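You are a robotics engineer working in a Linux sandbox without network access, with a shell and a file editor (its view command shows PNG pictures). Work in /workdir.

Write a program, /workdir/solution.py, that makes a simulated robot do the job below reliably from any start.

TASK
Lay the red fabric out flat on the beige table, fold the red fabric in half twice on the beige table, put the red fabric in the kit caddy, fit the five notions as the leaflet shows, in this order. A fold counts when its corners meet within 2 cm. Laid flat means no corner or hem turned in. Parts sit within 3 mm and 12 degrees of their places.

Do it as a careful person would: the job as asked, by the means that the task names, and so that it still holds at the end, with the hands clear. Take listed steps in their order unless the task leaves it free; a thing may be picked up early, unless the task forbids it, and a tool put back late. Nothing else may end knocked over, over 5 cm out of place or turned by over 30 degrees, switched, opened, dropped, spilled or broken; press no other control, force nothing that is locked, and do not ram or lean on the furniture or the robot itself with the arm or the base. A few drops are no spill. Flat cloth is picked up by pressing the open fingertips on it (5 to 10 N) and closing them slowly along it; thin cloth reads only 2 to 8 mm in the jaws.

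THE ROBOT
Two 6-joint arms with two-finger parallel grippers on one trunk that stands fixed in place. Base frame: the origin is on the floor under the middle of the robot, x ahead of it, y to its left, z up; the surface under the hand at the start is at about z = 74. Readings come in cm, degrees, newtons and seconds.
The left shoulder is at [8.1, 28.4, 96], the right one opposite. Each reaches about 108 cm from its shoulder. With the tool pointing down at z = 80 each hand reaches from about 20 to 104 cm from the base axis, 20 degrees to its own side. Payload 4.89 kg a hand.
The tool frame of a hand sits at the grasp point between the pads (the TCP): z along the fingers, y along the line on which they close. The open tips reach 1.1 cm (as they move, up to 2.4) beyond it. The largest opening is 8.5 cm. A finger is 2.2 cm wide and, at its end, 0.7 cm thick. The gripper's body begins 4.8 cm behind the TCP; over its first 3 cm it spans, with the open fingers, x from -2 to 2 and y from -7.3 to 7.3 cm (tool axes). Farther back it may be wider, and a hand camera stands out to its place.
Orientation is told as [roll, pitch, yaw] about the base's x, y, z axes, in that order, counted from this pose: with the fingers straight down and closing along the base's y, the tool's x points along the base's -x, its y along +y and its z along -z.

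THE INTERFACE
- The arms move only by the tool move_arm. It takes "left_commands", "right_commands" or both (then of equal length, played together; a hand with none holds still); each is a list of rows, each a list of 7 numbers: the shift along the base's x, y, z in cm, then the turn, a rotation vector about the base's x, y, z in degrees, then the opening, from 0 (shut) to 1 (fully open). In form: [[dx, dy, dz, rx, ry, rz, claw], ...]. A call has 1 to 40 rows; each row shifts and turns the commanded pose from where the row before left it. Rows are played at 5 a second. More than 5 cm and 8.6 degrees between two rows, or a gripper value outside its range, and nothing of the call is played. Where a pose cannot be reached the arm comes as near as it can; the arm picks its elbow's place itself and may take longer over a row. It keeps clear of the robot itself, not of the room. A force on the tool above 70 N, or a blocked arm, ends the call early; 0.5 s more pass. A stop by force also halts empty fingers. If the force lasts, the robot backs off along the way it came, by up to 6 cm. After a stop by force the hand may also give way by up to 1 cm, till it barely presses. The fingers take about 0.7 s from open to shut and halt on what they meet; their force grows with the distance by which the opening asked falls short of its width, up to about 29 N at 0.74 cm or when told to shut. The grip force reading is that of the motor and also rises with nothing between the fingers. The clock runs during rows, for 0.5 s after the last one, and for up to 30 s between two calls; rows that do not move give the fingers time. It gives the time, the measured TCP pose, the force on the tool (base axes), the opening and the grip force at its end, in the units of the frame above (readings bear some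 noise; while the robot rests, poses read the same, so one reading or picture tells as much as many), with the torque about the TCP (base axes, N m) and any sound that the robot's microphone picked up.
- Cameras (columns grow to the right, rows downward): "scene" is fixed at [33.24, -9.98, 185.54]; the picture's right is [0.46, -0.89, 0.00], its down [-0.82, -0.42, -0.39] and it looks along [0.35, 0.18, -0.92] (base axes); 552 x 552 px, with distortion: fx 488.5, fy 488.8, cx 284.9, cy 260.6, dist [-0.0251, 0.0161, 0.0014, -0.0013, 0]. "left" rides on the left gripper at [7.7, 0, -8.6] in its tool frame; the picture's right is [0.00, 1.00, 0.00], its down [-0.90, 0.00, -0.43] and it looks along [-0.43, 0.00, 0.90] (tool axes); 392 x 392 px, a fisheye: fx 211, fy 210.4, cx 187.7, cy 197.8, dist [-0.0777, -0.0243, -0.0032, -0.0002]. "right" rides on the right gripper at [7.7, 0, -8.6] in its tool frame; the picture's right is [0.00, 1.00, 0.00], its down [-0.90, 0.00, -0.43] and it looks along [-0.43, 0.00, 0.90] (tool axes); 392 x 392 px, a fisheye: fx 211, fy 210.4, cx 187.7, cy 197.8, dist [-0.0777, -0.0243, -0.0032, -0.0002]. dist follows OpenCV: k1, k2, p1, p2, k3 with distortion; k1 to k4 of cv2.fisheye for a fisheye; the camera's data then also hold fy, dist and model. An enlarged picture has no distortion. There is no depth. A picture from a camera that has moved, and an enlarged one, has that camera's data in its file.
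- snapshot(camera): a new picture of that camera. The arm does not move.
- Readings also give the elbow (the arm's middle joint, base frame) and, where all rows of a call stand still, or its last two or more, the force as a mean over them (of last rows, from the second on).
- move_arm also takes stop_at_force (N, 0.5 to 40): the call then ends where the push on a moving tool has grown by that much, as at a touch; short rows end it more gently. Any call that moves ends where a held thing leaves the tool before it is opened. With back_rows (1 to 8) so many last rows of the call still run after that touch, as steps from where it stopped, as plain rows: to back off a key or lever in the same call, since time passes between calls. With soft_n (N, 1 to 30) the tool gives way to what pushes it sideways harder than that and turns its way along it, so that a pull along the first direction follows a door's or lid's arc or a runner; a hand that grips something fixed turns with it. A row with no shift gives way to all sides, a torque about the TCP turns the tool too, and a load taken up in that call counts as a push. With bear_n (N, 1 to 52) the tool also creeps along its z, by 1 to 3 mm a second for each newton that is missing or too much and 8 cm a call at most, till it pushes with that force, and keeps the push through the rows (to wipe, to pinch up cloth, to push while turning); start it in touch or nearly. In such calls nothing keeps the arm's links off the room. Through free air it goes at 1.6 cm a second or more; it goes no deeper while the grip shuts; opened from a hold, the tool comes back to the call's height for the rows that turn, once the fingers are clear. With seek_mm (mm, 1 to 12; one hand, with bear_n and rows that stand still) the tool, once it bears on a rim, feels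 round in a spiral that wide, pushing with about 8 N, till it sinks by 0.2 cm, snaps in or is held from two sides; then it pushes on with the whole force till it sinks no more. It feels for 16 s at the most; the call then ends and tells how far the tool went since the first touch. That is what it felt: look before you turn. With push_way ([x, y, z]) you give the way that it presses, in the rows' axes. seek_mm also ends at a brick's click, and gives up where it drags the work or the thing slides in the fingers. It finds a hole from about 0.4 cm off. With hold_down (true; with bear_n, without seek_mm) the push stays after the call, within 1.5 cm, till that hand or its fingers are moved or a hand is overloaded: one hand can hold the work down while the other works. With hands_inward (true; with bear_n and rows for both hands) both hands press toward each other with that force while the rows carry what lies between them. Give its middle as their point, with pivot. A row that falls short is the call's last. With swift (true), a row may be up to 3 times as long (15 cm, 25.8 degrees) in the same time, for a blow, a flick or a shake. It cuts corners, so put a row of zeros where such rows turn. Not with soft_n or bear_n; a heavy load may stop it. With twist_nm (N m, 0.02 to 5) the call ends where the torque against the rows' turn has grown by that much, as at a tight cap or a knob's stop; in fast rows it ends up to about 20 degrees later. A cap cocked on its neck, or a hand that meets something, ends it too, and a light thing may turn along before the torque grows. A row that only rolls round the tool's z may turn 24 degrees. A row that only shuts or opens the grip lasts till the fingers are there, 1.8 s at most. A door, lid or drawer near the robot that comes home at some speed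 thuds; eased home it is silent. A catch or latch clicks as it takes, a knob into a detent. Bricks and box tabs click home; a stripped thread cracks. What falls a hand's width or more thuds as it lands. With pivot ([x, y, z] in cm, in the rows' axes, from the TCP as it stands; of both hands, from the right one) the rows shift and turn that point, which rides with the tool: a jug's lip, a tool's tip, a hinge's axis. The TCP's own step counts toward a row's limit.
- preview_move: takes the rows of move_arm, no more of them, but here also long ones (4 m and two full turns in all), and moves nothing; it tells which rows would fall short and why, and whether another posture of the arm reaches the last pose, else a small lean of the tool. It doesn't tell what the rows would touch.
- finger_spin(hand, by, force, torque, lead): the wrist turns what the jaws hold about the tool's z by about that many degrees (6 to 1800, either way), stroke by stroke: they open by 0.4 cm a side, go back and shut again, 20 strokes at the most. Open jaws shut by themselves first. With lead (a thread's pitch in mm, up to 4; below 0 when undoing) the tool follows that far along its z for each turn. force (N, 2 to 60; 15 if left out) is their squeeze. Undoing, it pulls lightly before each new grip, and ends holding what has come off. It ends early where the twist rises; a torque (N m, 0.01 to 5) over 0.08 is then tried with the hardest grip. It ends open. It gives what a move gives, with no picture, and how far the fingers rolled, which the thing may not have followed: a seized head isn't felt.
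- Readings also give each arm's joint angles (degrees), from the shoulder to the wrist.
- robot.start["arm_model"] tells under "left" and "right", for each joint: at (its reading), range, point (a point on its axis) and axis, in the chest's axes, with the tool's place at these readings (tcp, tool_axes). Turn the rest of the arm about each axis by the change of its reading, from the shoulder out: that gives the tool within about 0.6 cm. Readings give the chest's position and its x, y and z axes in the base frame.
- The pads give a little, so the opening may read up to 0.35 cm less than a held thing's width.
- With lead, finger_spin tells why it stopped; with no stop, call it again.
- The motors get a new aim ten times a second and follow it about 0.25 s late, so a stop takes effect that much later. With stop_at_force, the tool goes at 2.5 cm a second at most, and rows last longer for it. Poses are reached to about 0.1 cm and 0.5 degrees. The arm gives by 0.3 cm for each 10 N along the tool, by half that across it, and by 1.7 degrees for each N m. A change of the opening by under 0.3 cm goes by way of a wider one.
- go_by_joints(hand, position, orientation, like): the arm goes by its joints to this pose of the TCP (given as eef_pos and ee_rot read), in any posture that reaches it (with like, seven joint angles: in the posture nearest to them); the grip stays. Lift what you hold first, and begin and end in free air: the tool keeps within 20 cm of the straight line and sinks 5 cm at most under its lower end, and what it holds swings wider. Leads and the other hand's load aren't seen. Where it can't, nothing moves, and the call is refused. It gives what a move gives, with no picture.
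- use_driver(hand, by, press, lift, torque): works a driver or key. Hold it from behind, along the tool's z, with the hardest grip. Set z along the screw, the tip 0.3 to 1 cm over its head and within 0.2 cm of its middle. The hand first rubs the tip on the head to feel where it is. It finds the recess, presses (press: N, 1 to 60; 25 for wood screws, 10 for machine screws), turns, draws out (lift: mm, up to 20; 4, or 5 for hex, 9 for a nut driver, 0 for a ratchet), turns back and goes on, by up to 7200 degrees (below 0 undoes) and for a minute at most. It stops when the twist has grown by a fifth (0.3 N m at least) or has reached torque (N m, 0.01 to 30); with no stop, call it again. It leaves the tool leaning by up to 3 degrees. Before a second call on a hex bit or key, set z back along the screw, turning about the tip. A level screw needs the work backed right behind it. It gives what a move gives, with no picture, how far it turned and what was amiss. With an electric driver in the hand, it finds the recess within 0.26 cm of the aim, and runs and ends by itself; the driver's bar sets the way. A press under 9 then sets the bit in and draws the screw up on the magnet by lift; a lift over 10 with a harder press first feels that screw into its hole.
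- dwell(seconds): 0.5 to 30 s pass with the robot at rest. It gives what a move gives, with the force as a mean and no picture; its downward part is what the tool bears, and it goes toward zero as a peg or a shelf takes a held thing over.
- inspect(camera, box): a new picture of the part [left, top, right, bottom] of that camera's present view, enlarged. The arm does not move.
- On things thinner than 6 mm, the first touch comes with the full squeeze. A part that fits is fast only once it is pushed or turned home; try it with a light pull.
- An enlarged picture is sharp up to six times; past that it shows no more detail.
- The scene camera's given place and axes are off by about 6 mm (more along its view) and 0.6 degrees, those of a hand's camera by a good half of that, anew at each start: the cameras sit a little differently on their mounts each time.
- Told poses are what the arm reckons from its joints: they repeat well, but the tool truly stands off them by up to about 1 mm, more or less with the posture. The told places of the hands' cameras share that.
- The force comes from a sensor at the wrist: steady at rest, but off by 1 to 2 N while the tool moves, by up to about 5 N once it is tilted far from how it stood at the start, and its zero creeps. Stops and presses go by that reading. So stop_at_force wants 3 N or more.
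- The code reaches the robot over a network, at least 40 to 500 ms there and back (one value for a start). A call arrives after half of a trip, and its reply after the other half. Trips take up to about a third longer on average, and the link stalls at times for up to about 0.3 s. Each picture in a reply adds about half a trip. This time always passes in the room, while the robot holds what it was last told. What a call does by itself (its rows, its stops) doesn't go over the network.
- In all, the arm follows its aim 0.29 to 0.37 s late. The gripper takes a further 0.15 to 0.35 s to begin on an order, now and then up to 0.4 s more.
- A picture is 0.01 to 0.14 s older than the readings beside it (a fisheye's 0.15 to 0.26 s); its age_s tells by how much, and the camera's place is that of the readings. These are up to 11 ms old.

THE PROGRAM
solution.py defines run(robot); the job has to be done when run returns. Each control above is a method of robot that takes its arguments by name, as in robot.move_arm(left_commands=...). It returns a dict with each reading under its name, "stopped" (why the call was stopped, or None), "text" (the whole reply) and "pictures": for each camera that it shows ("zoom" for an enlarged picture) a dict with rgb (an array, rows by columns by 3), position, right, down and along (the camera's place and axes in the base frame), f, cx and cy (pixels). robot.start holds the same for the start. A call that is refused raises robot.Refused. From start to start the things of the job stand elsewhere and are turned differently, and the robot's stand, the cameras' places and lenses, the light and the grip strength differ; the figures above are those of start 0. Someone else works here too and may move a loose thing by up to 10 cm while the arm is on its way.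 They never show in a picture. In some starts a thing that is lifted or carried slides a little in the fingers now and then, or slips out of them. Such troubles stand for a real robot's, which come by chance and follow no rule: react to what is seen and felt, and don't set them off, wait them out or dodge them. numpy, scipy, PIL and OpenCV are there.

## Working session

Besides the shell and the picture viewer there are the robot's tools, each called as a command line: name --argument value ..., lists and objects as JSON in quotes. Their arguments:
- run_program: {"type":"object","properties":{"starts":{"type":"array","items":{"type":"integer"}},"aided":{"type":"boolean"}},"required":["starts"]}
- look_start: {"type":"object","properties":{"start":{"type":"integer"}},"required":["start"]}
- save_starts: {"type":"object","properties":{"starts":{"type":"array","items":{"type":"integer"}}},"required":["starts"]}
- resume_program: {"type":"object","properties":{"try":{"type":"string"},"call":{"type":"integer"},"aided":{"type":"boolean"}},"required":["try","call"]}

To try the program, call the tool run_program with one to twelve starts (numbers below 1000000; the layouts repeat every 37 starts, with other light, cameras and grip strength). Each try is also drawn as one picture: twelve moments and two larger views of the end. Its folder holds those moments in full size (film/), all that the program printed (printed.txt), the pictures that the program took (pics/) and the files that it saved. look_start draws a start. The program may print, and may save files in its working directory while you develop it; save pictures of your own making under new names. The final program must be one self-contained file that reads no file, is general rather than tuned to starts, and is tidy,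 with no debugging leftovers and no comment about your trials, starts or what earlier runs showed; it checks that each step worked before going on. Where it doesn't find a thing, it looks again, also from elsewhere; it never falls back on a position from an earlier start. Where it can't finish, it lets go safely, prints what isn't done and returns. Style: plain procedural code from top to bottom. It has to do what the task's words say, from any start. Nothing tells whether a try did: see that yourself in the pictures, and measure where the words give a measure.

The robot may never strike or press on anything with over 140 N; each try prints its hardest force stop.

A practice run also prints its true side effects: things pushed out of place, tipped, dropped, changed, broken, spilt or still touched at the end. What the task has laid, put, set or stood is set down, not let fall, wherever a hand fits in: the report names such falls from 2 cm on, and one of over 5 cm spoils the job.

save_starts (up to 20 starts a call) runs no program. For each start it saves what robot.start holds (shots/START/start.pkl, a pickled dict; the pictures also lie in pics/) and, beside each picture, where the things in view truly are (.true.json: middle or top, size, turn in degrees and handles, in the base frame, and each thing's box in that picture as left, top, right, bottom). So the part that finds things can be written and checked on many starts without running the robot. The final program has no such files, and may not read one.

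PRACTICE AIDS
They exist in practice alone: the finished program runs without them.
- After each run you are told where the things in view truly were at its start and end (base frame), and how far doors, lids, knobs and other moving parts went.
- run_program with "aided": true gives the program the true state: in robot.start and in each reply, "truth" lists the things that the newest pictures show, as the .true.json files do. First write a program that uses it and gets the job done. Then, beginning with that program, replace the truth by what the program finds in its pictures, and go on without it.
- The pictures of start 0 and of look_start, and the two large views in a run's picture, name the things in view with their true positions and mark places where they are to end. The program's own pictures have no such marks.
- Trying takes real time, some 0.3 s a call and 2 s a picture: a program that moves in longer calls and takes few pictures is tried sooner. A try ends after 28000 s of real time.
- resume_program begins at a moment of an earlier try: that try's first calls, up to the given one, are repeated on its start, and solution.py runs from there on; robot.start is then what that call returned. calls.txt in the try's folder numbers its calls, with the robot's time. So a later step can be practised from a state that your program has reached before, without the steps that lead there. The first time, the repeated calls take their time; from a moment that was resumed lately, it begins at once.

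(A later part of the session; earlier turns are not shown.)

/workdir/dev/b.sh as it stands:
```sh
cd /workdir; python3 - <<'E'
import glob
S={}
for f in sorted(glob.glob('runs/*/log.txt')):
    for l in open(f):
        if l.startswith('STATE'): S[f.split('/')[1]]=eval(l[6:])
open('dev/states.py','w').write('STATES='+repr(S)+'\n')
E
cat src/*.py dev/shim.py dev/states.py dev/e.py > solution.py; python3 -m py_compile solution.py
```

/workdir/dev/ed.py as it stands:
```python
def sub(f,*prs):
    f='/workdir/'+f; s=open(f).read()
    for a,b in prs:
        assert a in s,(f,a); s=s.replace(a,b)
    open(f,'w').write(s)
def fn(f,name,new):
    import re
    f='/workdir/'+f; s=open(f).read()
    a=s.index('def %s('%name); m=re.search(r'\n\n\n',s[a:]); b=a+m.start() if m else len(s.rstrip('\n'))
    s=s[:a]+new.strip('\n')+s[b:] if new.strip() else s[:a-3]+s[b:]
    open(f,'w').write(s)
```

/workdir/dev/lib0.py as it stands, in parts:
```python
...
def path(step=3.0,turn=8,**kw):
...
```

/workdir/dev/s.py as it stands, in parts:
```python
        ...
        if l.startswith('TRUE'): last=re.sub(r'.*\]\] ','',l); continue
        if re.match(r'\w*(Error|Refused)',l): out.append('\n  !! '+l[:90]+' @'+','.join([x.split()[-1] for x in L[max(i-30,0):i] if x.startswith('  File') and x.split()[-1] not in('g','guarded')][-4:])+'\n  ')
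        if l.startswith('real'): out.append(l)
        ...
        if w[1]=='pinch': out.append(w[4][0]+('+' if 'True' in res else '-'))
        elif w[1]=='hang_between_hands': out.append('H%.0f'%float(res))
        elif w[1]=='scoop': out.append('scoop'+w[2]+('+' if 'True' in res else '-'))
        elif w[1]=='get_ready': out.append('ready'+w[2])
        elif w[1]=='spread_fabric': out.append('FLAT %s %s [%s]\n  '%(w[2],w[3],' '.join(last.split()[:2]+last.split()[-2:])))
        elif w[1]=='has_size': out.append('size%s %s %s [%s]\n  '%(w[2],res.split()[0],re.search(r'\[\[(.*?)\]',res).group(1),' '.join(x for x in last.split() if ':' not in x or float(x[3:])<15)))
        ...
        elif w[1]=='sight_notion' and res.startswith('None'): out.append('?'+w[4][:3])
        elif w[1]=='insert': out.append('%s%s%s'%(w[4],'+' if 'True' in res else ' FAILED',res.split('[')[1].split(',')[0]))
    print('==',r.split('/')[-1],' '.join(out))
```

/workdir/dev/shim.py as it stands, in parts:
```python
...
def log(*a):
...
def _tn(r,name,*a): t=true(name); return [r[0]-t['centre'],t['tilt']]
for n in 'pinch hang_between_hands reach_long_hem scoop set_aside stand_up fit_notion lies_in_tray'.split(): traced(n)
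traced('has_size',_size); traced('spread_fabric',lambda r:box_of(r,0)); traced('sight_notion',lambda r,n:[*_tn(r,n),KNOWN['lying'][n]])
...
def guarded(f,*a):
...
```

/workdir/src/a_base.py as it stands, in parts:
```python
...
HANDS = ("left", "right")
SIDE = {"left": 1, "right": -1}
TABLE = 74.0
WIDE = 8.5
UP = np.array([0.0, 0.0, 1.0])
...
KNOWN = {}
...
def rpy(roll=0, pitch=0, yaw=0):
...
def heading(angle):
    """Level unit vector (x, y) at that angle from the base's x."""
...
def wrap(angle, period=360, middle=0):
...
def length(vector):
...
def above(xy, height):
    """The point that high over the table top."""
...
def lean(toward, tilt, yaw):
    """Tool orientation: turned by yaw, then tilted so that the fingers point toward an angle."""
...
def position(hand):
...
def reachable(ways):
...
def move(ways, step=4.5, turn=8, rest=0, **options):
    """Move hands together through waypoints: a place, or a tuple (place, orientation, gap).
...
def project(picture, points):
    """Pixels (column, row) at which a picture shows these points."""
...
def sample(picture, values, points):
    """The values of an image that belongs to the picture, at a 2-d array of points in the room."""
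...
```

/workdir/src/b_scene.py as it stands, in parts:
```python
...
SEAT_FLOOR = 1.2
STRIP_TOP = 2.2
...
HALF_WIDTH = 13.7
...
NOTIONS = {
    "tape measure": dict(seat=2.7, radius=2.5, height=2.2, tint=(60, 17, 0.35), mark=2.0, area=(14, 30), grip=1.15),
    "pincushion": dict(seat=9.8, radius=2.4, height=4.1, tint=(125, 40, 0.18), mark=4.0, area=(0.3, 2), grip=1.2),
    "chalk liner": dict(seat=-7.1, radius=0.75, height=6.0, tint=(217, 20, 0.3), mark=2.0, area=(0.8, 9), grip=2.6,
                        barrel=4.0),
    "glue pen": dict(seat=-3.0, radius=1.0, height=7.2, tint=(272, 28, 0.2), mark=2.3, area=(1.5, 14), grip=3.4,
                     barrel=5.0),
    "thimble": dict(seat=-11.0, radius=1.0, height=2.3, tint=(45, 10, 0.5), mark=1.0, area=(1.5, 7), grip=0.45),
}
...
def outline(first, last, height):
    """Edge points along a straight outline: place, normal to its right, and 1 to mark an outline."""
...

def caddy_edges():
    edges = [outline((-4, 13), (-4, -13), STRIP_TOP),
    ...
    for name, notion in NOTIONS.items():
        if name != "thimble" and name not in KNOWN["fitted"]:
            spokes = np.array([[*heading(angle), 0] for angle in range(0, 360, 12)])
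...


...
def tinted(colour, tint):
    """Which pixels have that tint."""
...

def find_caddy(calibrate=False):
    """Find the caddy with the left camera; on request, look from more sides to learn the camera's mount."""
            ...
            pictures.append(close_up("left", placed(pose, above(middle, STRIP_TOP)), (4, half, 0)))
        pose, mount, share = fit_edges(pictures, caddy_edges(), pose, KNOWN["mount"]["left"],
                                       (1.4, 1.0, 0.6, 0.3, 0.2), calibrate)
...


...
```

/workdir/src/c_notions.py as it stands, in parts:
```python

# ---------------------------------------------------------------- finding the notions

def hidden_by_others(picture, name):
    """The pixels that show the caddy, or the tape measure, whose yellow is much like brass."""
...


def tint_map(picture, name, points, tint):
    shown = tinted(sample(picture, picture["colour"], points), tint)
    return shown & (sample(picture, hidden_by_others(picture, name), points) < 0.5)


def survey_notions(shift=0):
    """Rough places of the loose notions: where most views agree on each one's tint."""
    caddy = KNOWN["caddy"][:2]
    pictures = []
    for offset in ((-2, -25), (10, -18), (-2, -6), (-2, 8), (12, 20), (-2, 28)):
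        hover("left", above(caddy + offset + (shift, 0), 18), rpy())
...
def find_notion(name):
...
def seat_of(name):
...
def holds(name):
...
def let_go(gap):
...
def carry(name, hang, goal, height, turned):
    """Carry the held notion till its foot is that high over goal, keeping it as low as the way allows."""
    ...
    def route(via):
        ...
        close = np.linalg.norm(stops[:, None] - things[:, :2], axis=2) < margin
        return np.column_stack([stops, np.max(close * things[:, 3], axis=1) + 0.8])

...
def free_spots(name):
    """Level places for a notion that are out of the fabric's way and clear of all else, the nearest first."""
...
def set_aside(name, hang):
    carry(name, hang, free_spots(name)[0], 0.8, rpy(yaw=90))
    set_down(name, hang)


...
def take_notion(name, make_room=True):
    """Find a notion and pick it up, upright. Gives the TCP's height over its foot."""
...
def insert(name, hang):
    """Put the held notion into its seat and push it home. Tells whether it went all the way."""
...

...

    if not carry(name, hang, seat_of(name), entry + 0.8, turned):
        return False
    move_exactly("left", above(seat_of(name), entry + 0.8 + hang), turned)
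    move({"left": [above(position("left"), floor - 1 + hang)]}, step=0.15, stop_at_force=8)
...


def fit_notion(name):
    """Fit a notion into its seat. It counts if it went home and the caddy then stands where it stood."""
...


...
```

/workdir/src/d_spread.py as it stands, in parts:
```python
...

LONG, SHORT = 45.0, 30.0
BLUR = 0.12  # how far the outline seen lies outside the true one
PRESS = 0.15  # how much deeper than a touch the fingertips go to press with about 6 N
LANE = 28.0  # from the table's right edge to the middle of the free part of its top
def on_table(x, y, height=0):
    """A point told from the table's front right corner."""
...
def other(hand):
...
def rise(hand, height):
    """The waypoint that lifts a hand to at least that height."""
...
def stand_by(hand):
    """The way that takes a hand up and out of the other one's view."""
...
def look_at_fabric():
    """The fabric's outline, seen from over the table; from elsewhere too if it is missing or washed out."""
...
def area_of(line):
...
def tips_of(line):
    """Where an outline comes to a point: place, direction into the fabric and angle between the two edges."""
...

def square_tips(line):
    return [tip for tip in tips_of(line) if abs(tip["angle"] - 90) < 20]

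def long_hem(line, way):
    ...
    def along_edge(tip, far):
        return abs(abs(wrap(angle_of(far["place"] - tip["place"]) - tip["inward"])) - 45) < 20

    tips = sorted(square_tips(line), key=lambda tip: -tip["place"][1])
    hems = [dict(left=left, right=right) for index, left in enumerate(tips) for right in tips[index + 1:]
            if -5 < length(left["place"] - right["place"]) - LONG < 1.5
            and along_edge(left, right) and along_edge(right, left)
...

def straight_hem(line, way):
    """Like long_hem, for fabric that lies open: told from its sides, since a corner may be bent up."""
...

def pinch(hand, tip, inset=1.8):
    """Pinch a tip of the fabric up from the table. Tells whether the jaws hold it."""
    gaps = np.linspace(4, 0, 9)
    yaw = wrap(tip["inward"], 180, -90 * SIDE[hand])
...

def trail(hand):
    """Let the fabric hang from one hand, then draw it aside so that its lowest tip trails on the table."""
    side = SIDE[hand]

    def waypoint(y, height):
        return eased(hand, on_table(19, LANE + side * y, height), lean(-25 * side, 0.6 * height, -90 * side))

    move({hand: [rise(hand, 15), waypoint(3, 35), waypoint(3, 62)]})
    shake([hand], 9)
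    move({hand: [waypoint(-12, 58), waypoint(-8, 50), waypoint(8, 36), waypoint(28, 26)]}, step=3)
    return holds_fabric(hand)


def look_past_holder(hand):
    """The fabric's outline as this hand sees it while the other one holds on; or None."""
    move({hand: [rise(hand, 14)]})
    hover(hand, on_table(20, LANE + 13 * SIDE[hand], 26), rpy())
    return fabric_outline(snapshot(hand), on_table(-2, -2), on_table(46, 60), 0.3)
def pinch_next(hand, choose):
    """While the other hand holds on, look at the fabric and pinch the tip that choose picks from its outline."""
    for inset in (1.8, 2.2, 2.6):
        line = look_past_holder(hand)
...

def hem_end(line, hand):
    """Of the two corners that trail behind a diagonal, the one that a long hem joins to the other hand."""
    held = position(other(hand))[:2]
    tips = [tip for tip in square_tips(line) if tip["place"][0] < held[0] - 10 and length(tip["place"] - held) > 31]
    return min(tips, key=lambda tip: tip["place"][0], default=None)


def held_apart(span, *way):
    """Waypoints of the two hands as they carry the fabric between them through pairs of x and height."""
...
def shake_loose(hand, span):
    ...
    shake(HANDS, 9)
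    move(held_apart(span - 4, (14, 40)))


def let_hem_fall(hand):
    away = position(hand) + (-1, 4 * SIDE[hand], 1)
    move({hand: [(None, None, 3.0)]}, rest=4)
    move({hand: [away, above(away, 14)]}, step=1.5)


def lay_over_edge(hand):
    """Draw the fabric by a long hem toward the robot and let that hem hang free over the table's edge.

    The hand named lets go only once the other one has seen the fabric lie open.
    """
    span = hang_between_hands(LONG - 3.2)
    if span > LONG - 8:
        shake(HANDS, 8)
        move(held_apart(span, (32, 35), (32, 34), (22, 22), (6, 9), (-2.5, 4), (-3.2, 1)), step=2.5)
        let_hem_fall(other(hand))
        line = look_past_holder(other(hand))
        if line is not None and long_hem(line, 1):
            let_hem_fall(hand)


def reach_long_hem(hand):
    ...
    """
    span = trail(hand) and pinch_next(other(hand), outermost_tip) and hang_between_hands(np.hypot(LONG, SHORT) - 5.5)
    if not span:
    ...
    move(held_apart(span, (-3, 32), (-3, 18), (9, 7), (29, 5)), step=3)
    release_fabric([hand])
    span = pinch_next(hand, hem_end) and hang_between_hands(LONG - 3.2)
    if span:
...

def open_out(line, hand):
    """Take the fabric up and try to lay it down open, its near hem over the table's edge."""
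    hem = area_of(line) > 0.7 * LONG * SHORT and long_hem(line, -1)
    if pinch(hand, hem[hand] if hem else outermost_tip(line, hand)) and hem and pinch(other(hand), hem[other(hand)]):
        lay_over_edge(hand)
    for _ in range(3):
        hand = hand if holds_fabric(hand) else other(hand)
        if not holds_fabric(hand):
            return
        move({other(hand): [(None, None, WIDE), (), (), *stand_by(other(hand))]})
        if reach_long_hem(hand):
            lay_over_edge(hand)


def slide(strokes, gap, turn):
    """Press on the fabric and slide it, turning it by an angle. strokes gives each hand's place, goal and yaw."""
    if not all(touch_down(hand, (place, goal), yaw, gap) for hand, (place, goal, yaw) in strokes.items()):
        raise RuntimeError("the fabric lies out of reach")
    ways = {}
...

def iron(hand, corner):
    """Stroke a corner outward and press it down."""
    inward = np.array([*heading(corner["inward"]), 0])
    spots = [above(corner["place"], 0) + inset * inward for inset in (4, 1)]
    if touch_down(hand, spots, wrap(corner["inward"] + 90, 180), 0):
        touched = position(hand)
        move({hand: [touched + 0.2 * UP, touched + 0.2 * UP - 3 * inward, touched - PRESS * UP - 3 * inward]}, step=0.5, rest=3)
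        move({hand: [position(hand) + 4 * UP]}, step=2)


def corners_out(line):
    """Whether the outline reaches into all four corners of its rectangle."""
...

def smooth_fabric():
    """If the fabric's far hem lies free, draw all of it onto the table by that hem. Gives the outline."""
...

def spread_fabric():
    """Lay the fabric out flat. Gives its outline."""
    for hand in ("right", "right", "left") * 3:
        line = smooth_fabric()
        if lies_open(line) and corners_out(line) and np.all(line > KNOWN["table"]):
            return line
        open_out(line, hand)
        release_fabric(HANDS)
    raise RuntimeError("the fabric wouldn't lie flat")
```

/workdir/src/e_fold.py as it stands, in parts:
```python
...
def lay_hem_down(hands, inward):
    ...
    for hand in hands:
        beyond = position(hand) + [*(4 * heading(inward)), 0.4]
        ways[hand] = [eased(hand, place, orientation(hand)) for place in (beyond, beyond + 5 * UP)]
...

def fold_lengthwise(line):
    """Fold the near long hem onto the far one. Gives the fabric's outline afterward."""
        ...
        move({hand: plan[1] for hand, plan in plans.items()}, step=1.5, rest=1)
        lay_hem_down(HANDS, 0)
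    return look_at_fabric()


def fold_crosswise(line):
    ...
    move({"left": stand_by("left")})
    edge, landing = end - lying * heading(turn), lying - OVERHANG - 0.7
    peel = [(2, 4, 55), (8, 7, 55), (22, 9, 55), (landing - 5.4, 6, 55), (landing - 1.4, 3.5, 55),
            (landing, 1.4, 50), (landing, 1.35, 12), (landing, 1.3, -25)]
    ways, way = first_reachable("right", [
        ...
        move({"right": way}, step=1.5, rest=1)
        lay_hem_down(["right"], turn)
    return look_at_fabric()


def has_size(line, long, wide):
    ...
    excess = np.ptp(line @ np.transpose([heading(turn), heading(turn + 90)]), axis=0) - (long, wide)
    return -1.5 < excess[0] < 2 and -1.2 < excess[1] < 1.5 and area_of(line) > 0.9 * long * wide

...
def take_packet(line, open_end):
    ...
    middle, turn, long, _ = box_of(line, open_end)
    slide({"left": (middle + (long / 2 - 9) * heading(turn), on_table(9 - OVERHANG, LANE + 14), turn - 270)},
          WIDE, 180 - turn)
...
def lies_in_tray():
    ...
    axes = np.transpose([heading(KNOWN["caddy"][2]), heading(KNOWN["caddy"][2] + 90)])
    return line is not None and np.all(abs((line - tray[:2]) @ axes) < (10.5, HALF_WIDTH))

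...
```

View /workdir/v/a.png

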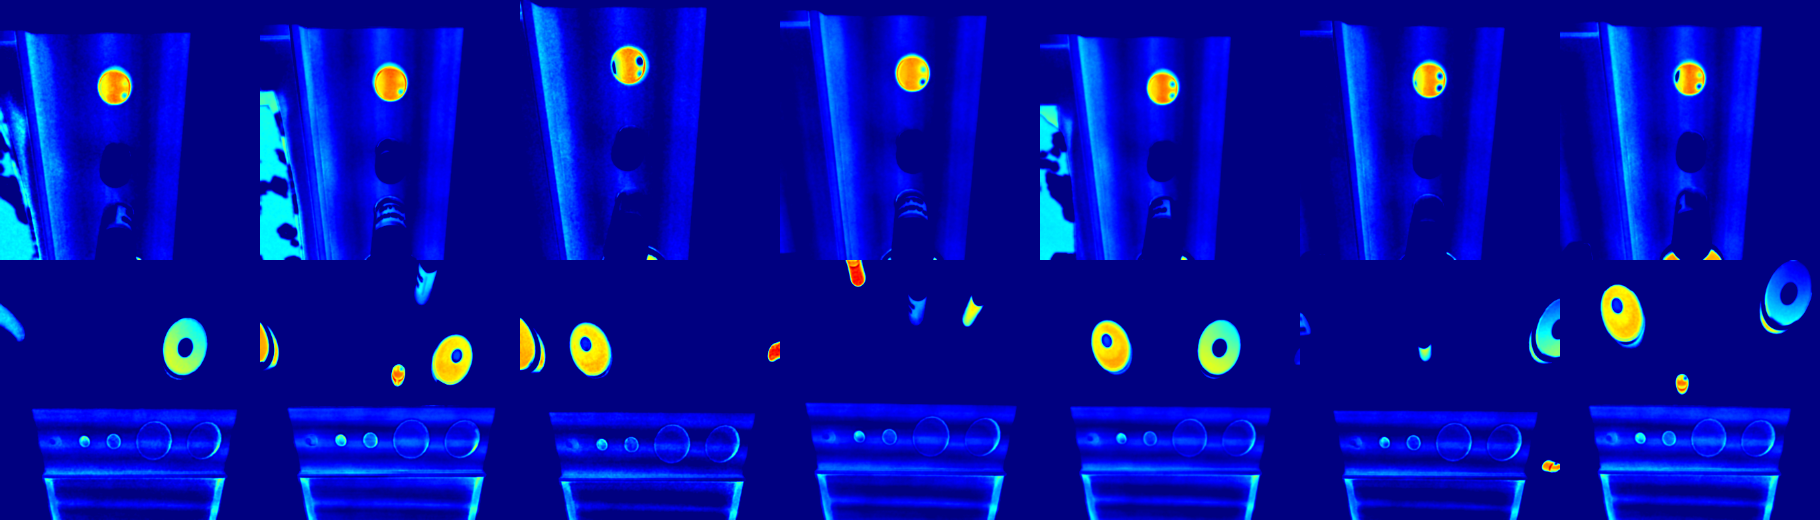

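```bash
cd /workdir && cp -r src src_034 && python3 - <<'E'
import sys; sys.path.insert(0,'dev')
from ed import *
B,C,D,F='src/b_scene.py','src/c_notions.py','src/d_spread.py','src/e_fold.py'
sub(B,('tint=(45, 10, 0.5)','tint=(47, 8.5, 0.52)'))
fn(C,'hidden_by_others','')
fn(C,'tint_map','''
def tint_map(picture, name, points, tint):
    """Which points show the tint. The tape measure's yellow is much like brass, so it doesn't count as thimble."""
    hidden = np.zeros(picture["rgb"].shape[:2], np.uint8)
    if name == "thimble" and "tape measure" in KNOWN["places"]:
        middle = KNOWN["places"]["tape measure"]
        shape = [above(middle + 2.9 * heading(angle), z) for angle in range(0, 360, 30) for z in (0, 3.4)]
        cv2.fillConvexPoly(hidden, cv2.convexHull(project(picture, shape).clip(-9999, 9999).astype(np.int32)), 1)
    return tinted(sample(picture, picture["colour"], points), tint) & (sample(picture, hidden, points) < 0.5)
''')
sub(C,('np.max(close * things[:, 3], axis=1) + 0.8])','np.max(close * (things[:, 3] + 0.4), axis=1) + 0.8])'),
 ('carry(name, hang, free_spots(name)[0], 0.8, rpy(yaw=90))','carry(name, hang + 1.2, free_spots(name)[0], 0.8, rpy(yaw=90))'),
 ('seat_of(name), entry + 0.8, turned)','seat_of(name), entry + 1.2, turned)'),('entry + 0.8 + hang), turned)','entry + 1.2 + hang), turned)'))
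fn(C,'fit_notion','''
def sits_in_seat(name):
    """Look whether a notion sits in its seat, and note it as fitted if so."""
    find_caddy(hidden=[name])
    middle, _ = find_notion(name)
    floor = STRIP_TOP if name == "thimble" else SEAT_FLOOR
    if length(middle[:2] - seat_of(name)) < 0.45 and middle[2] - TABLE - floor - NOTIONS[name]["mark"] < 0.9:
        KNOWN["fitted"].append(name)
        KNOWN["lying"][name] = None
    return name in KNOWN["fitted"]


def fit_notion(name):
    """Fit a notion into its seat. After a miss it is first stood on a free spot, where it comes level again."""
    for _ in range(5):
        hang = take_notion(name)
        if insert(name, hang) or not holds(name):
            KNOWN["places"][name] = position("left")[:2]
            let_go(2 * NOTIONS[name]["radius"] + 0.6)
            if sits_in_seat(name):
                return
            hang = take_notion(name)
        set_aside(name, hang)
        find_caddy()
    raise RuntimeError(f"the {name} wouldn't go into its seat")
''')
sub(B,('def caddy_edges():','def caddy_edges(hidden):'),('if name != "thimble" and name not in KNOWN["fitted"]:','if name not in ("thimble", *hidden, *KNOWN["fitted"]):'),
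 ('def find_caddy(calibrate=False):','def find_caddy(calibrate=False, hidden=()):'),('caddy_edges(), pose','caddy_edges(hidden), pose'))

sub(D,('LONG, SHORT = 45.0, 30.0','LONG, SHORT = 46.0, 30.0'),
 ('def square_tips(line):\n    return [tip for tip in tips_of(line) if abs(tip["angle"] - 90) < 20]','def square_tips(line, within):\n    return [tip for tip in tips_of(line) if abs(tip["angle"] - 90) < within]'),
 ('sorted(square_tips(line), key','sorted(square_tips(line, 32), key'),('- 45) < 20','- 45) < 25'),
 ('if -5 < length(left["place"] - right["place"]) - LONG < 1.5','if -4.5 < length(left["place"] - right["place"]) - LONG < 1.2'),
 ('def pinch(hand, tip, inset=1.8)','def pinch(hand, tip, inset=1.6)'),('np.linspace(4, 0, 9)','np.linspace(3.8, 0, 9)'),('(1.8, 2.2, 2.6)','(1.6, 2.1, 2.6)'),
 ('np.hypot(LONG, SHORT) - 5.5','np.hypot(LONG, SHORT) - 6'))
fn(D,'hem_end','''
def hem_end(line, hand):
    """Of the two corners that trail behind a diagonal, the one that a long hem joins to the other hand."""
    held = position(other(hand))[:2]
    tips = [tip for tip in square_tips(line, 20) if tip["place"][0] < held[0] - 10 and length(tip["place"] - held) > 31]
    return min(tips, key=lambda tip: tip["place"][0], default=None)
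''')
fn(D,'trail','''
def trail(hand):
    """Let the fabric hang from one hand, then draw it aside so that its lowest tip trails on the table."""
    side = SIDE[hand]

    def waypoint(y, height):
        return eased(hand, on_table(19, LANE + side * y, height), lean(-25 * side, 0.6 * height, -90 * side))

    move({hand: [rise(hand, 15), waypoint(3, 35), waypoint(3, 62)]})
    shake([hand], 9)
    for across in (-10, -5, 0):
        ways = {hand: [waypoint(across, 58), waypoint(across + 3, 50), waypoint(9, 36), waypoint(28, 26)]}
        if reachable(ways):
            break
    move(ways, step=3)
    return holds_fabric(hand)
''')
fn(D,'held_apart','''
def held_apart(span, yaw, *way):
    """Waypoints of the two hands as they carry the fabric between them through pairs of x and height."""
    return {hand: [eased(hand, on_table(x, LANE + side * span / 2, height), rpy(yaw=-yaw * side)) for x, height in way]
            for hand, side in SIDE.items()}
''')
fn(D,'hang_between_hands','''
def hang_between_hands(span, yaw):
    """Lift the fabric by two tips and draw it nearly taut. Gives the distance between the hands, or 0."""
    slack = min(length(position("left") - position("right")) - 2, span - 7)
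    move({hand: [rise(hand, 24)] for hand in HANDS})
    move(held_apart(slack, yaw, (14, 36)), rest=2)
    if move(held_apart(span, yaw, (14, 36)), step=0.4, stop_at_force=3.5):
        span = length(position("left") - position("right")) - 1
        move(held_apart(span, yaw, (14, 36)))
    return span if all(map(holds_fabric, HANDS)) else 0
''')
sub(D,('move(held_apart(span - 4, (14, 40)))','move(held_apart(span - 4, 90, (14, 40)))'))
fn(D,'let_hem_fall','''
def let_hem_fall(hand):
    away = position(hand) + (-1, 3 * SIDE[hand], 2)
    move({hand: [(None, None, 3.0)]}, rest=4)
    move({hand: [away]}, step=0.8)
    move({hand: [rise(hand, 14)]}, step=2.5)
''')
fn(D,'lay_over_edge','''
def lay_over_edge(hand):
    """Draw the fabric by a long hem toward the robot and let that hem hang free over the table's edge.

    The hand named lets go only once the other one has seen the fabric lie open.
    """
    span = hang_between_hands(LONG - 3, 45)
    if span > LONG - 9:
        shake(HANDS, 8)
        move(held_apart(span, 45, (32, 35), (32, 34), (22, 22), (7, 9), (0, 4), (-1.5, 2.7)), step=2)
        let_hem_fall(other(hand))
        line = look_past_holder(other(hand))
        if line is not None and free_far_hem(line):
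            let_hem_fall(hand)
''')
fn(D,'reach_long_hem','''
def take_hem_end(hand):
    """While the other hand holds a corner, get the far end of that corner's long hem into this one.

    This hand first takes the corner that hangs lowest. Laid down by the diagonal between the hands, the
    fabric shows its other two corners, and it changes over to one of them. Tells whether both hands hold on.
    """
    diagonal = np.hypot(LONG, SHORT)
    span = trail(other(hand)) and pinch_next(hand, outermost_tip) and hang_between_hands(diagonal - 6, 90)
    if not span:
        return False
    shake(HANDS, 8)
    move(held_apart(span, 90, (-3, 32), (-3, 18), (9, 7), (29, 5)), step=3)
    release_fabric([hand if span > diagonal - 10 else other(hand)])
    span = not holds_fabric(hand) and pinch_next(hand, hem_end) and hang_between_hands(LONG - 4, 90)
    if span:
        shake_loose(hand, span)
    return all(map(holds_fabric, HANDS))
''')
fn(D,'open_out','''
def open_out(line, hand):
    """Take the fabric up and try to lay it down open, its near hem over the table's edge."""
    hem = area_of(line) > 0.7 * LONG * SHORT and long_hem(line, -1)
    if pinch(hand, hem[hand] if hem else outermost_tip(line, hand)) and hem and pinch(other(hand), hem[other(hand)]):
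        lay_over_edge(hand)
    for _ in range(5):
        hand = other(hand) if holds_fabric(hand) else hand
        if not holds_fabric(other(hand)):
            return
        move({hand: [(None, None, WIDE), (), (), *stand_by(hand)]})
        if take_hem_end(hand):
            lay_over_edge(hand)
    hands = list(filter(holds_fabric, HANDS))
    if len(hands) == 1:
        trail(hands[0])
    release_fabric(hands)
''')
sub(D,('def straight_hem(line, way):','''def free_far_hem(line):
    """The far long hem, if it lies free and the fabric lies spread behind it."""
    hem = long_hem(line, 1)
    behind = hem and all(end["place"][0] > line[:, 0].mean() for end in hem.values())
    return behind and area_of(line) > 0.55 * LONG * SHORT and hem


def straight_hem(line, way):'''))
fn(D,'iron','''
def iron(hand, corner):
    """Stroke a corner outward and press it down."""
    inward = np.array([*heading(corner["inward"]), 0])
    spots = [above(corner["place"], 0) + inset * inward for inset in (4.2, 1.2)]
    if touch_down(hand, spots, wrap(corner["inward"] + 90, 180), 0):
        first, last = position(hand), position(hand) + spots[1] - spots[0]
        move({hand: [first + 0.35 * UP, (), last + 0.35 * UP, (), last - PRESS * UP]}, step=0.5, rest=3)
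        move({hand: [position(hand) + 4 * UP]}, step=2)
''')
fn(D,'corners_out','')
fn(D,'smooth_fabric','''
def lies_flat(line):
    """Whether the fabric lies open on the table and reaches into all four corners of its rectangle."""
    corners = [corner["place"] for way in (1, -1) for corner in straight_hem(line, way).values()]
    reached = all(np.linalg.norm(line - corner, axis=1).min() < 1.1 for corner in corners)
    return reached and lies_open(line) and np.all(line > KNOWN["table"])


def smooth_fabric():
    """If the fabric's far hem lies free, draw all of it onto the table by that hem. Gives the outline."""
    line = look_at_fabric()
    for _ in range(2):
        if not free_far_hem(line):
            break
        slide_hem(free_far_hem(line), SHORT + 2, 1)
        line = look_at_fabric()
        if lies_open(line):
            for hand in reversed(HANDS):
                for way in (1, -1):
                    iron(hand, straight_hem(line, way)[hand])
            line = look_at_fabric()
        if lies_flat(line):
            break
    return line
''')
fn(D,'spread_fabric','''
def spread_fabric():
    """Lay the fabric out flat. Gives its outline."""
    for hand in ("right", "right", "left") * 3:
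        line = smooth_fabric()
        if lies_flat(line):
            return line
        open_out(line, hand)
    raise RuntimeError("the fabric wouldn't lie flat")
''')
sub(F,('[*(4 * heading(inward)), 0.4]','[*(4 * heading(inward)), 0.7]'),
 ('lying - OVERHANG - 0.7','lying - OVERHANG - 1.5'),
 ('(landing, 1.4, 50), (landing, 1.35, 12), (landing, 1.3, -25)','(landing, 1.6, 50), (landing, 1.55, 12), (landing, 1.5, -25)'),
 ('return -1.5 < excess[0] < 2 and','return -1.5 < excess[0] < 1.7 and'),
 ('on_table(9 - OVERHANG, LANE + 14)','on_table(8 - OVERHANG, LANE + 14)'),
 ('''        lay_hem_down(HANDS, 0)
''','''        lay_hem_down(HANDS, 0)
        iron_far_corners(HANDS)
'''),('''        lay_hem_down(["right"], turn)
''','''        lay_hem_down(["right"], turn)
        iron_far_corners(["left"])
'''),('def fold_lengthwise(line):','''def iron_far_corners(hands):
    hem = straight_hem(look_at_fabric(), 1)
    for hand in reversed(hands):
        iron(hand, hem[hand])


def fold_lengthwise(line):'''),
 ('return line is not None and np.all(abs((line - tray[:2]) @ axes) < (10.5, HALF_WIDTH))','inside = line is not None and np.all(abs((line - tray[:2]) @ axes) < (10.5, HALF_WIDTH))\n    return inside and has_size(line, LONG / 2, SHORT / 2)'))
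sub('dev/shim.py',('reach_long_hem','take_hem_end sits_in_seat'))
E
cat > dev/e_full.py <<'E'
CAP=1150
class Cap(Exception): pass
_oo=take_hem_end
def take_hem_end(h):
    if KNOWN['readings']['time_s']>CAP-350: raise Cap()
    return _oo(h)
_sf=spread_fabric
def spread_fabric():
    if KNOWN['readings']['time_s']>CAP-450: raise Cap()
    return _sf()
_sn=sight_notion
def sight_notion(n):
    r=_sn(n)
    if r and length(r[0][:2]-seat_of(n))<3: log('> seat',n.split()[0],r[0]-above(seat_of(n),(STRIP_TOP if n=='thimble' else SEAT_FLOOR)+NOTIONS[n]['mark']),'-> ')
    return r
def experiment(robot):
    get_ready()
    line=guarded(fold_fabric)
    if line is not None: guarded(stow_packet,line)
    for n in NOTIONS:
        if KNOWN['readings']['time_s']<CAP: guarded(fit_notion,n)
    withdraw()
E
cp dev/e_full.py dev/e.py; sed -i "s/        elif w\[1\]=='insert'/        elif w[1]=='seat': out.append('@'+l[l.index('['):l.index(']')+1].replace(' ',''))\n        elif w[1]=='insert'/; s/(Error|Refused)/(Error|Refused|Cap)/" dev/s.py; bash dev/b.sh; head -8 src/c_notions.py
```

```text
# ---------------------------------------------------------------- finding the notion


def tint_map(picture, name, points, tint):
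    """Which points show the tint. The tape measure's yellow is much like brass, so it doesn't count as thimble."""
    hidden = np.zeros(picture["rgb"].shape[:2], np.uint8)
    if name == "thimble" and "tape measure" in KNOWN["places"]:
```

```bash
cd /workdir && python3 - <<'E'
import sys; sys.path.insert(0,'dev')
from ed import *
sub('src/c_notions.py',('finding the notion\n\n\n','finding the notions\n\n'))
sub('src/d_spread.py',('''    diagonal = np.hypot(LONG, SHORT)
    span = trail(other(hand)) and pinch_next(hand, outermost_tip) and hang_between_hands(diagonal - 6, 90)
''','''    span = trail(other(hand)) and pinch_next(hand, outermost_tip) and hang_between_hands(np.hypot(LONG, SHORT) - 6, 90)
'''),('release_fabric([hand if span > diagonal - 10 else other(hand)])','release_fabric([hand])'),('span = not holds_fabric(hand) and pinch_next','span = pinch_next'))
E
bash dev/b.sh
```

```text
(no output)
```

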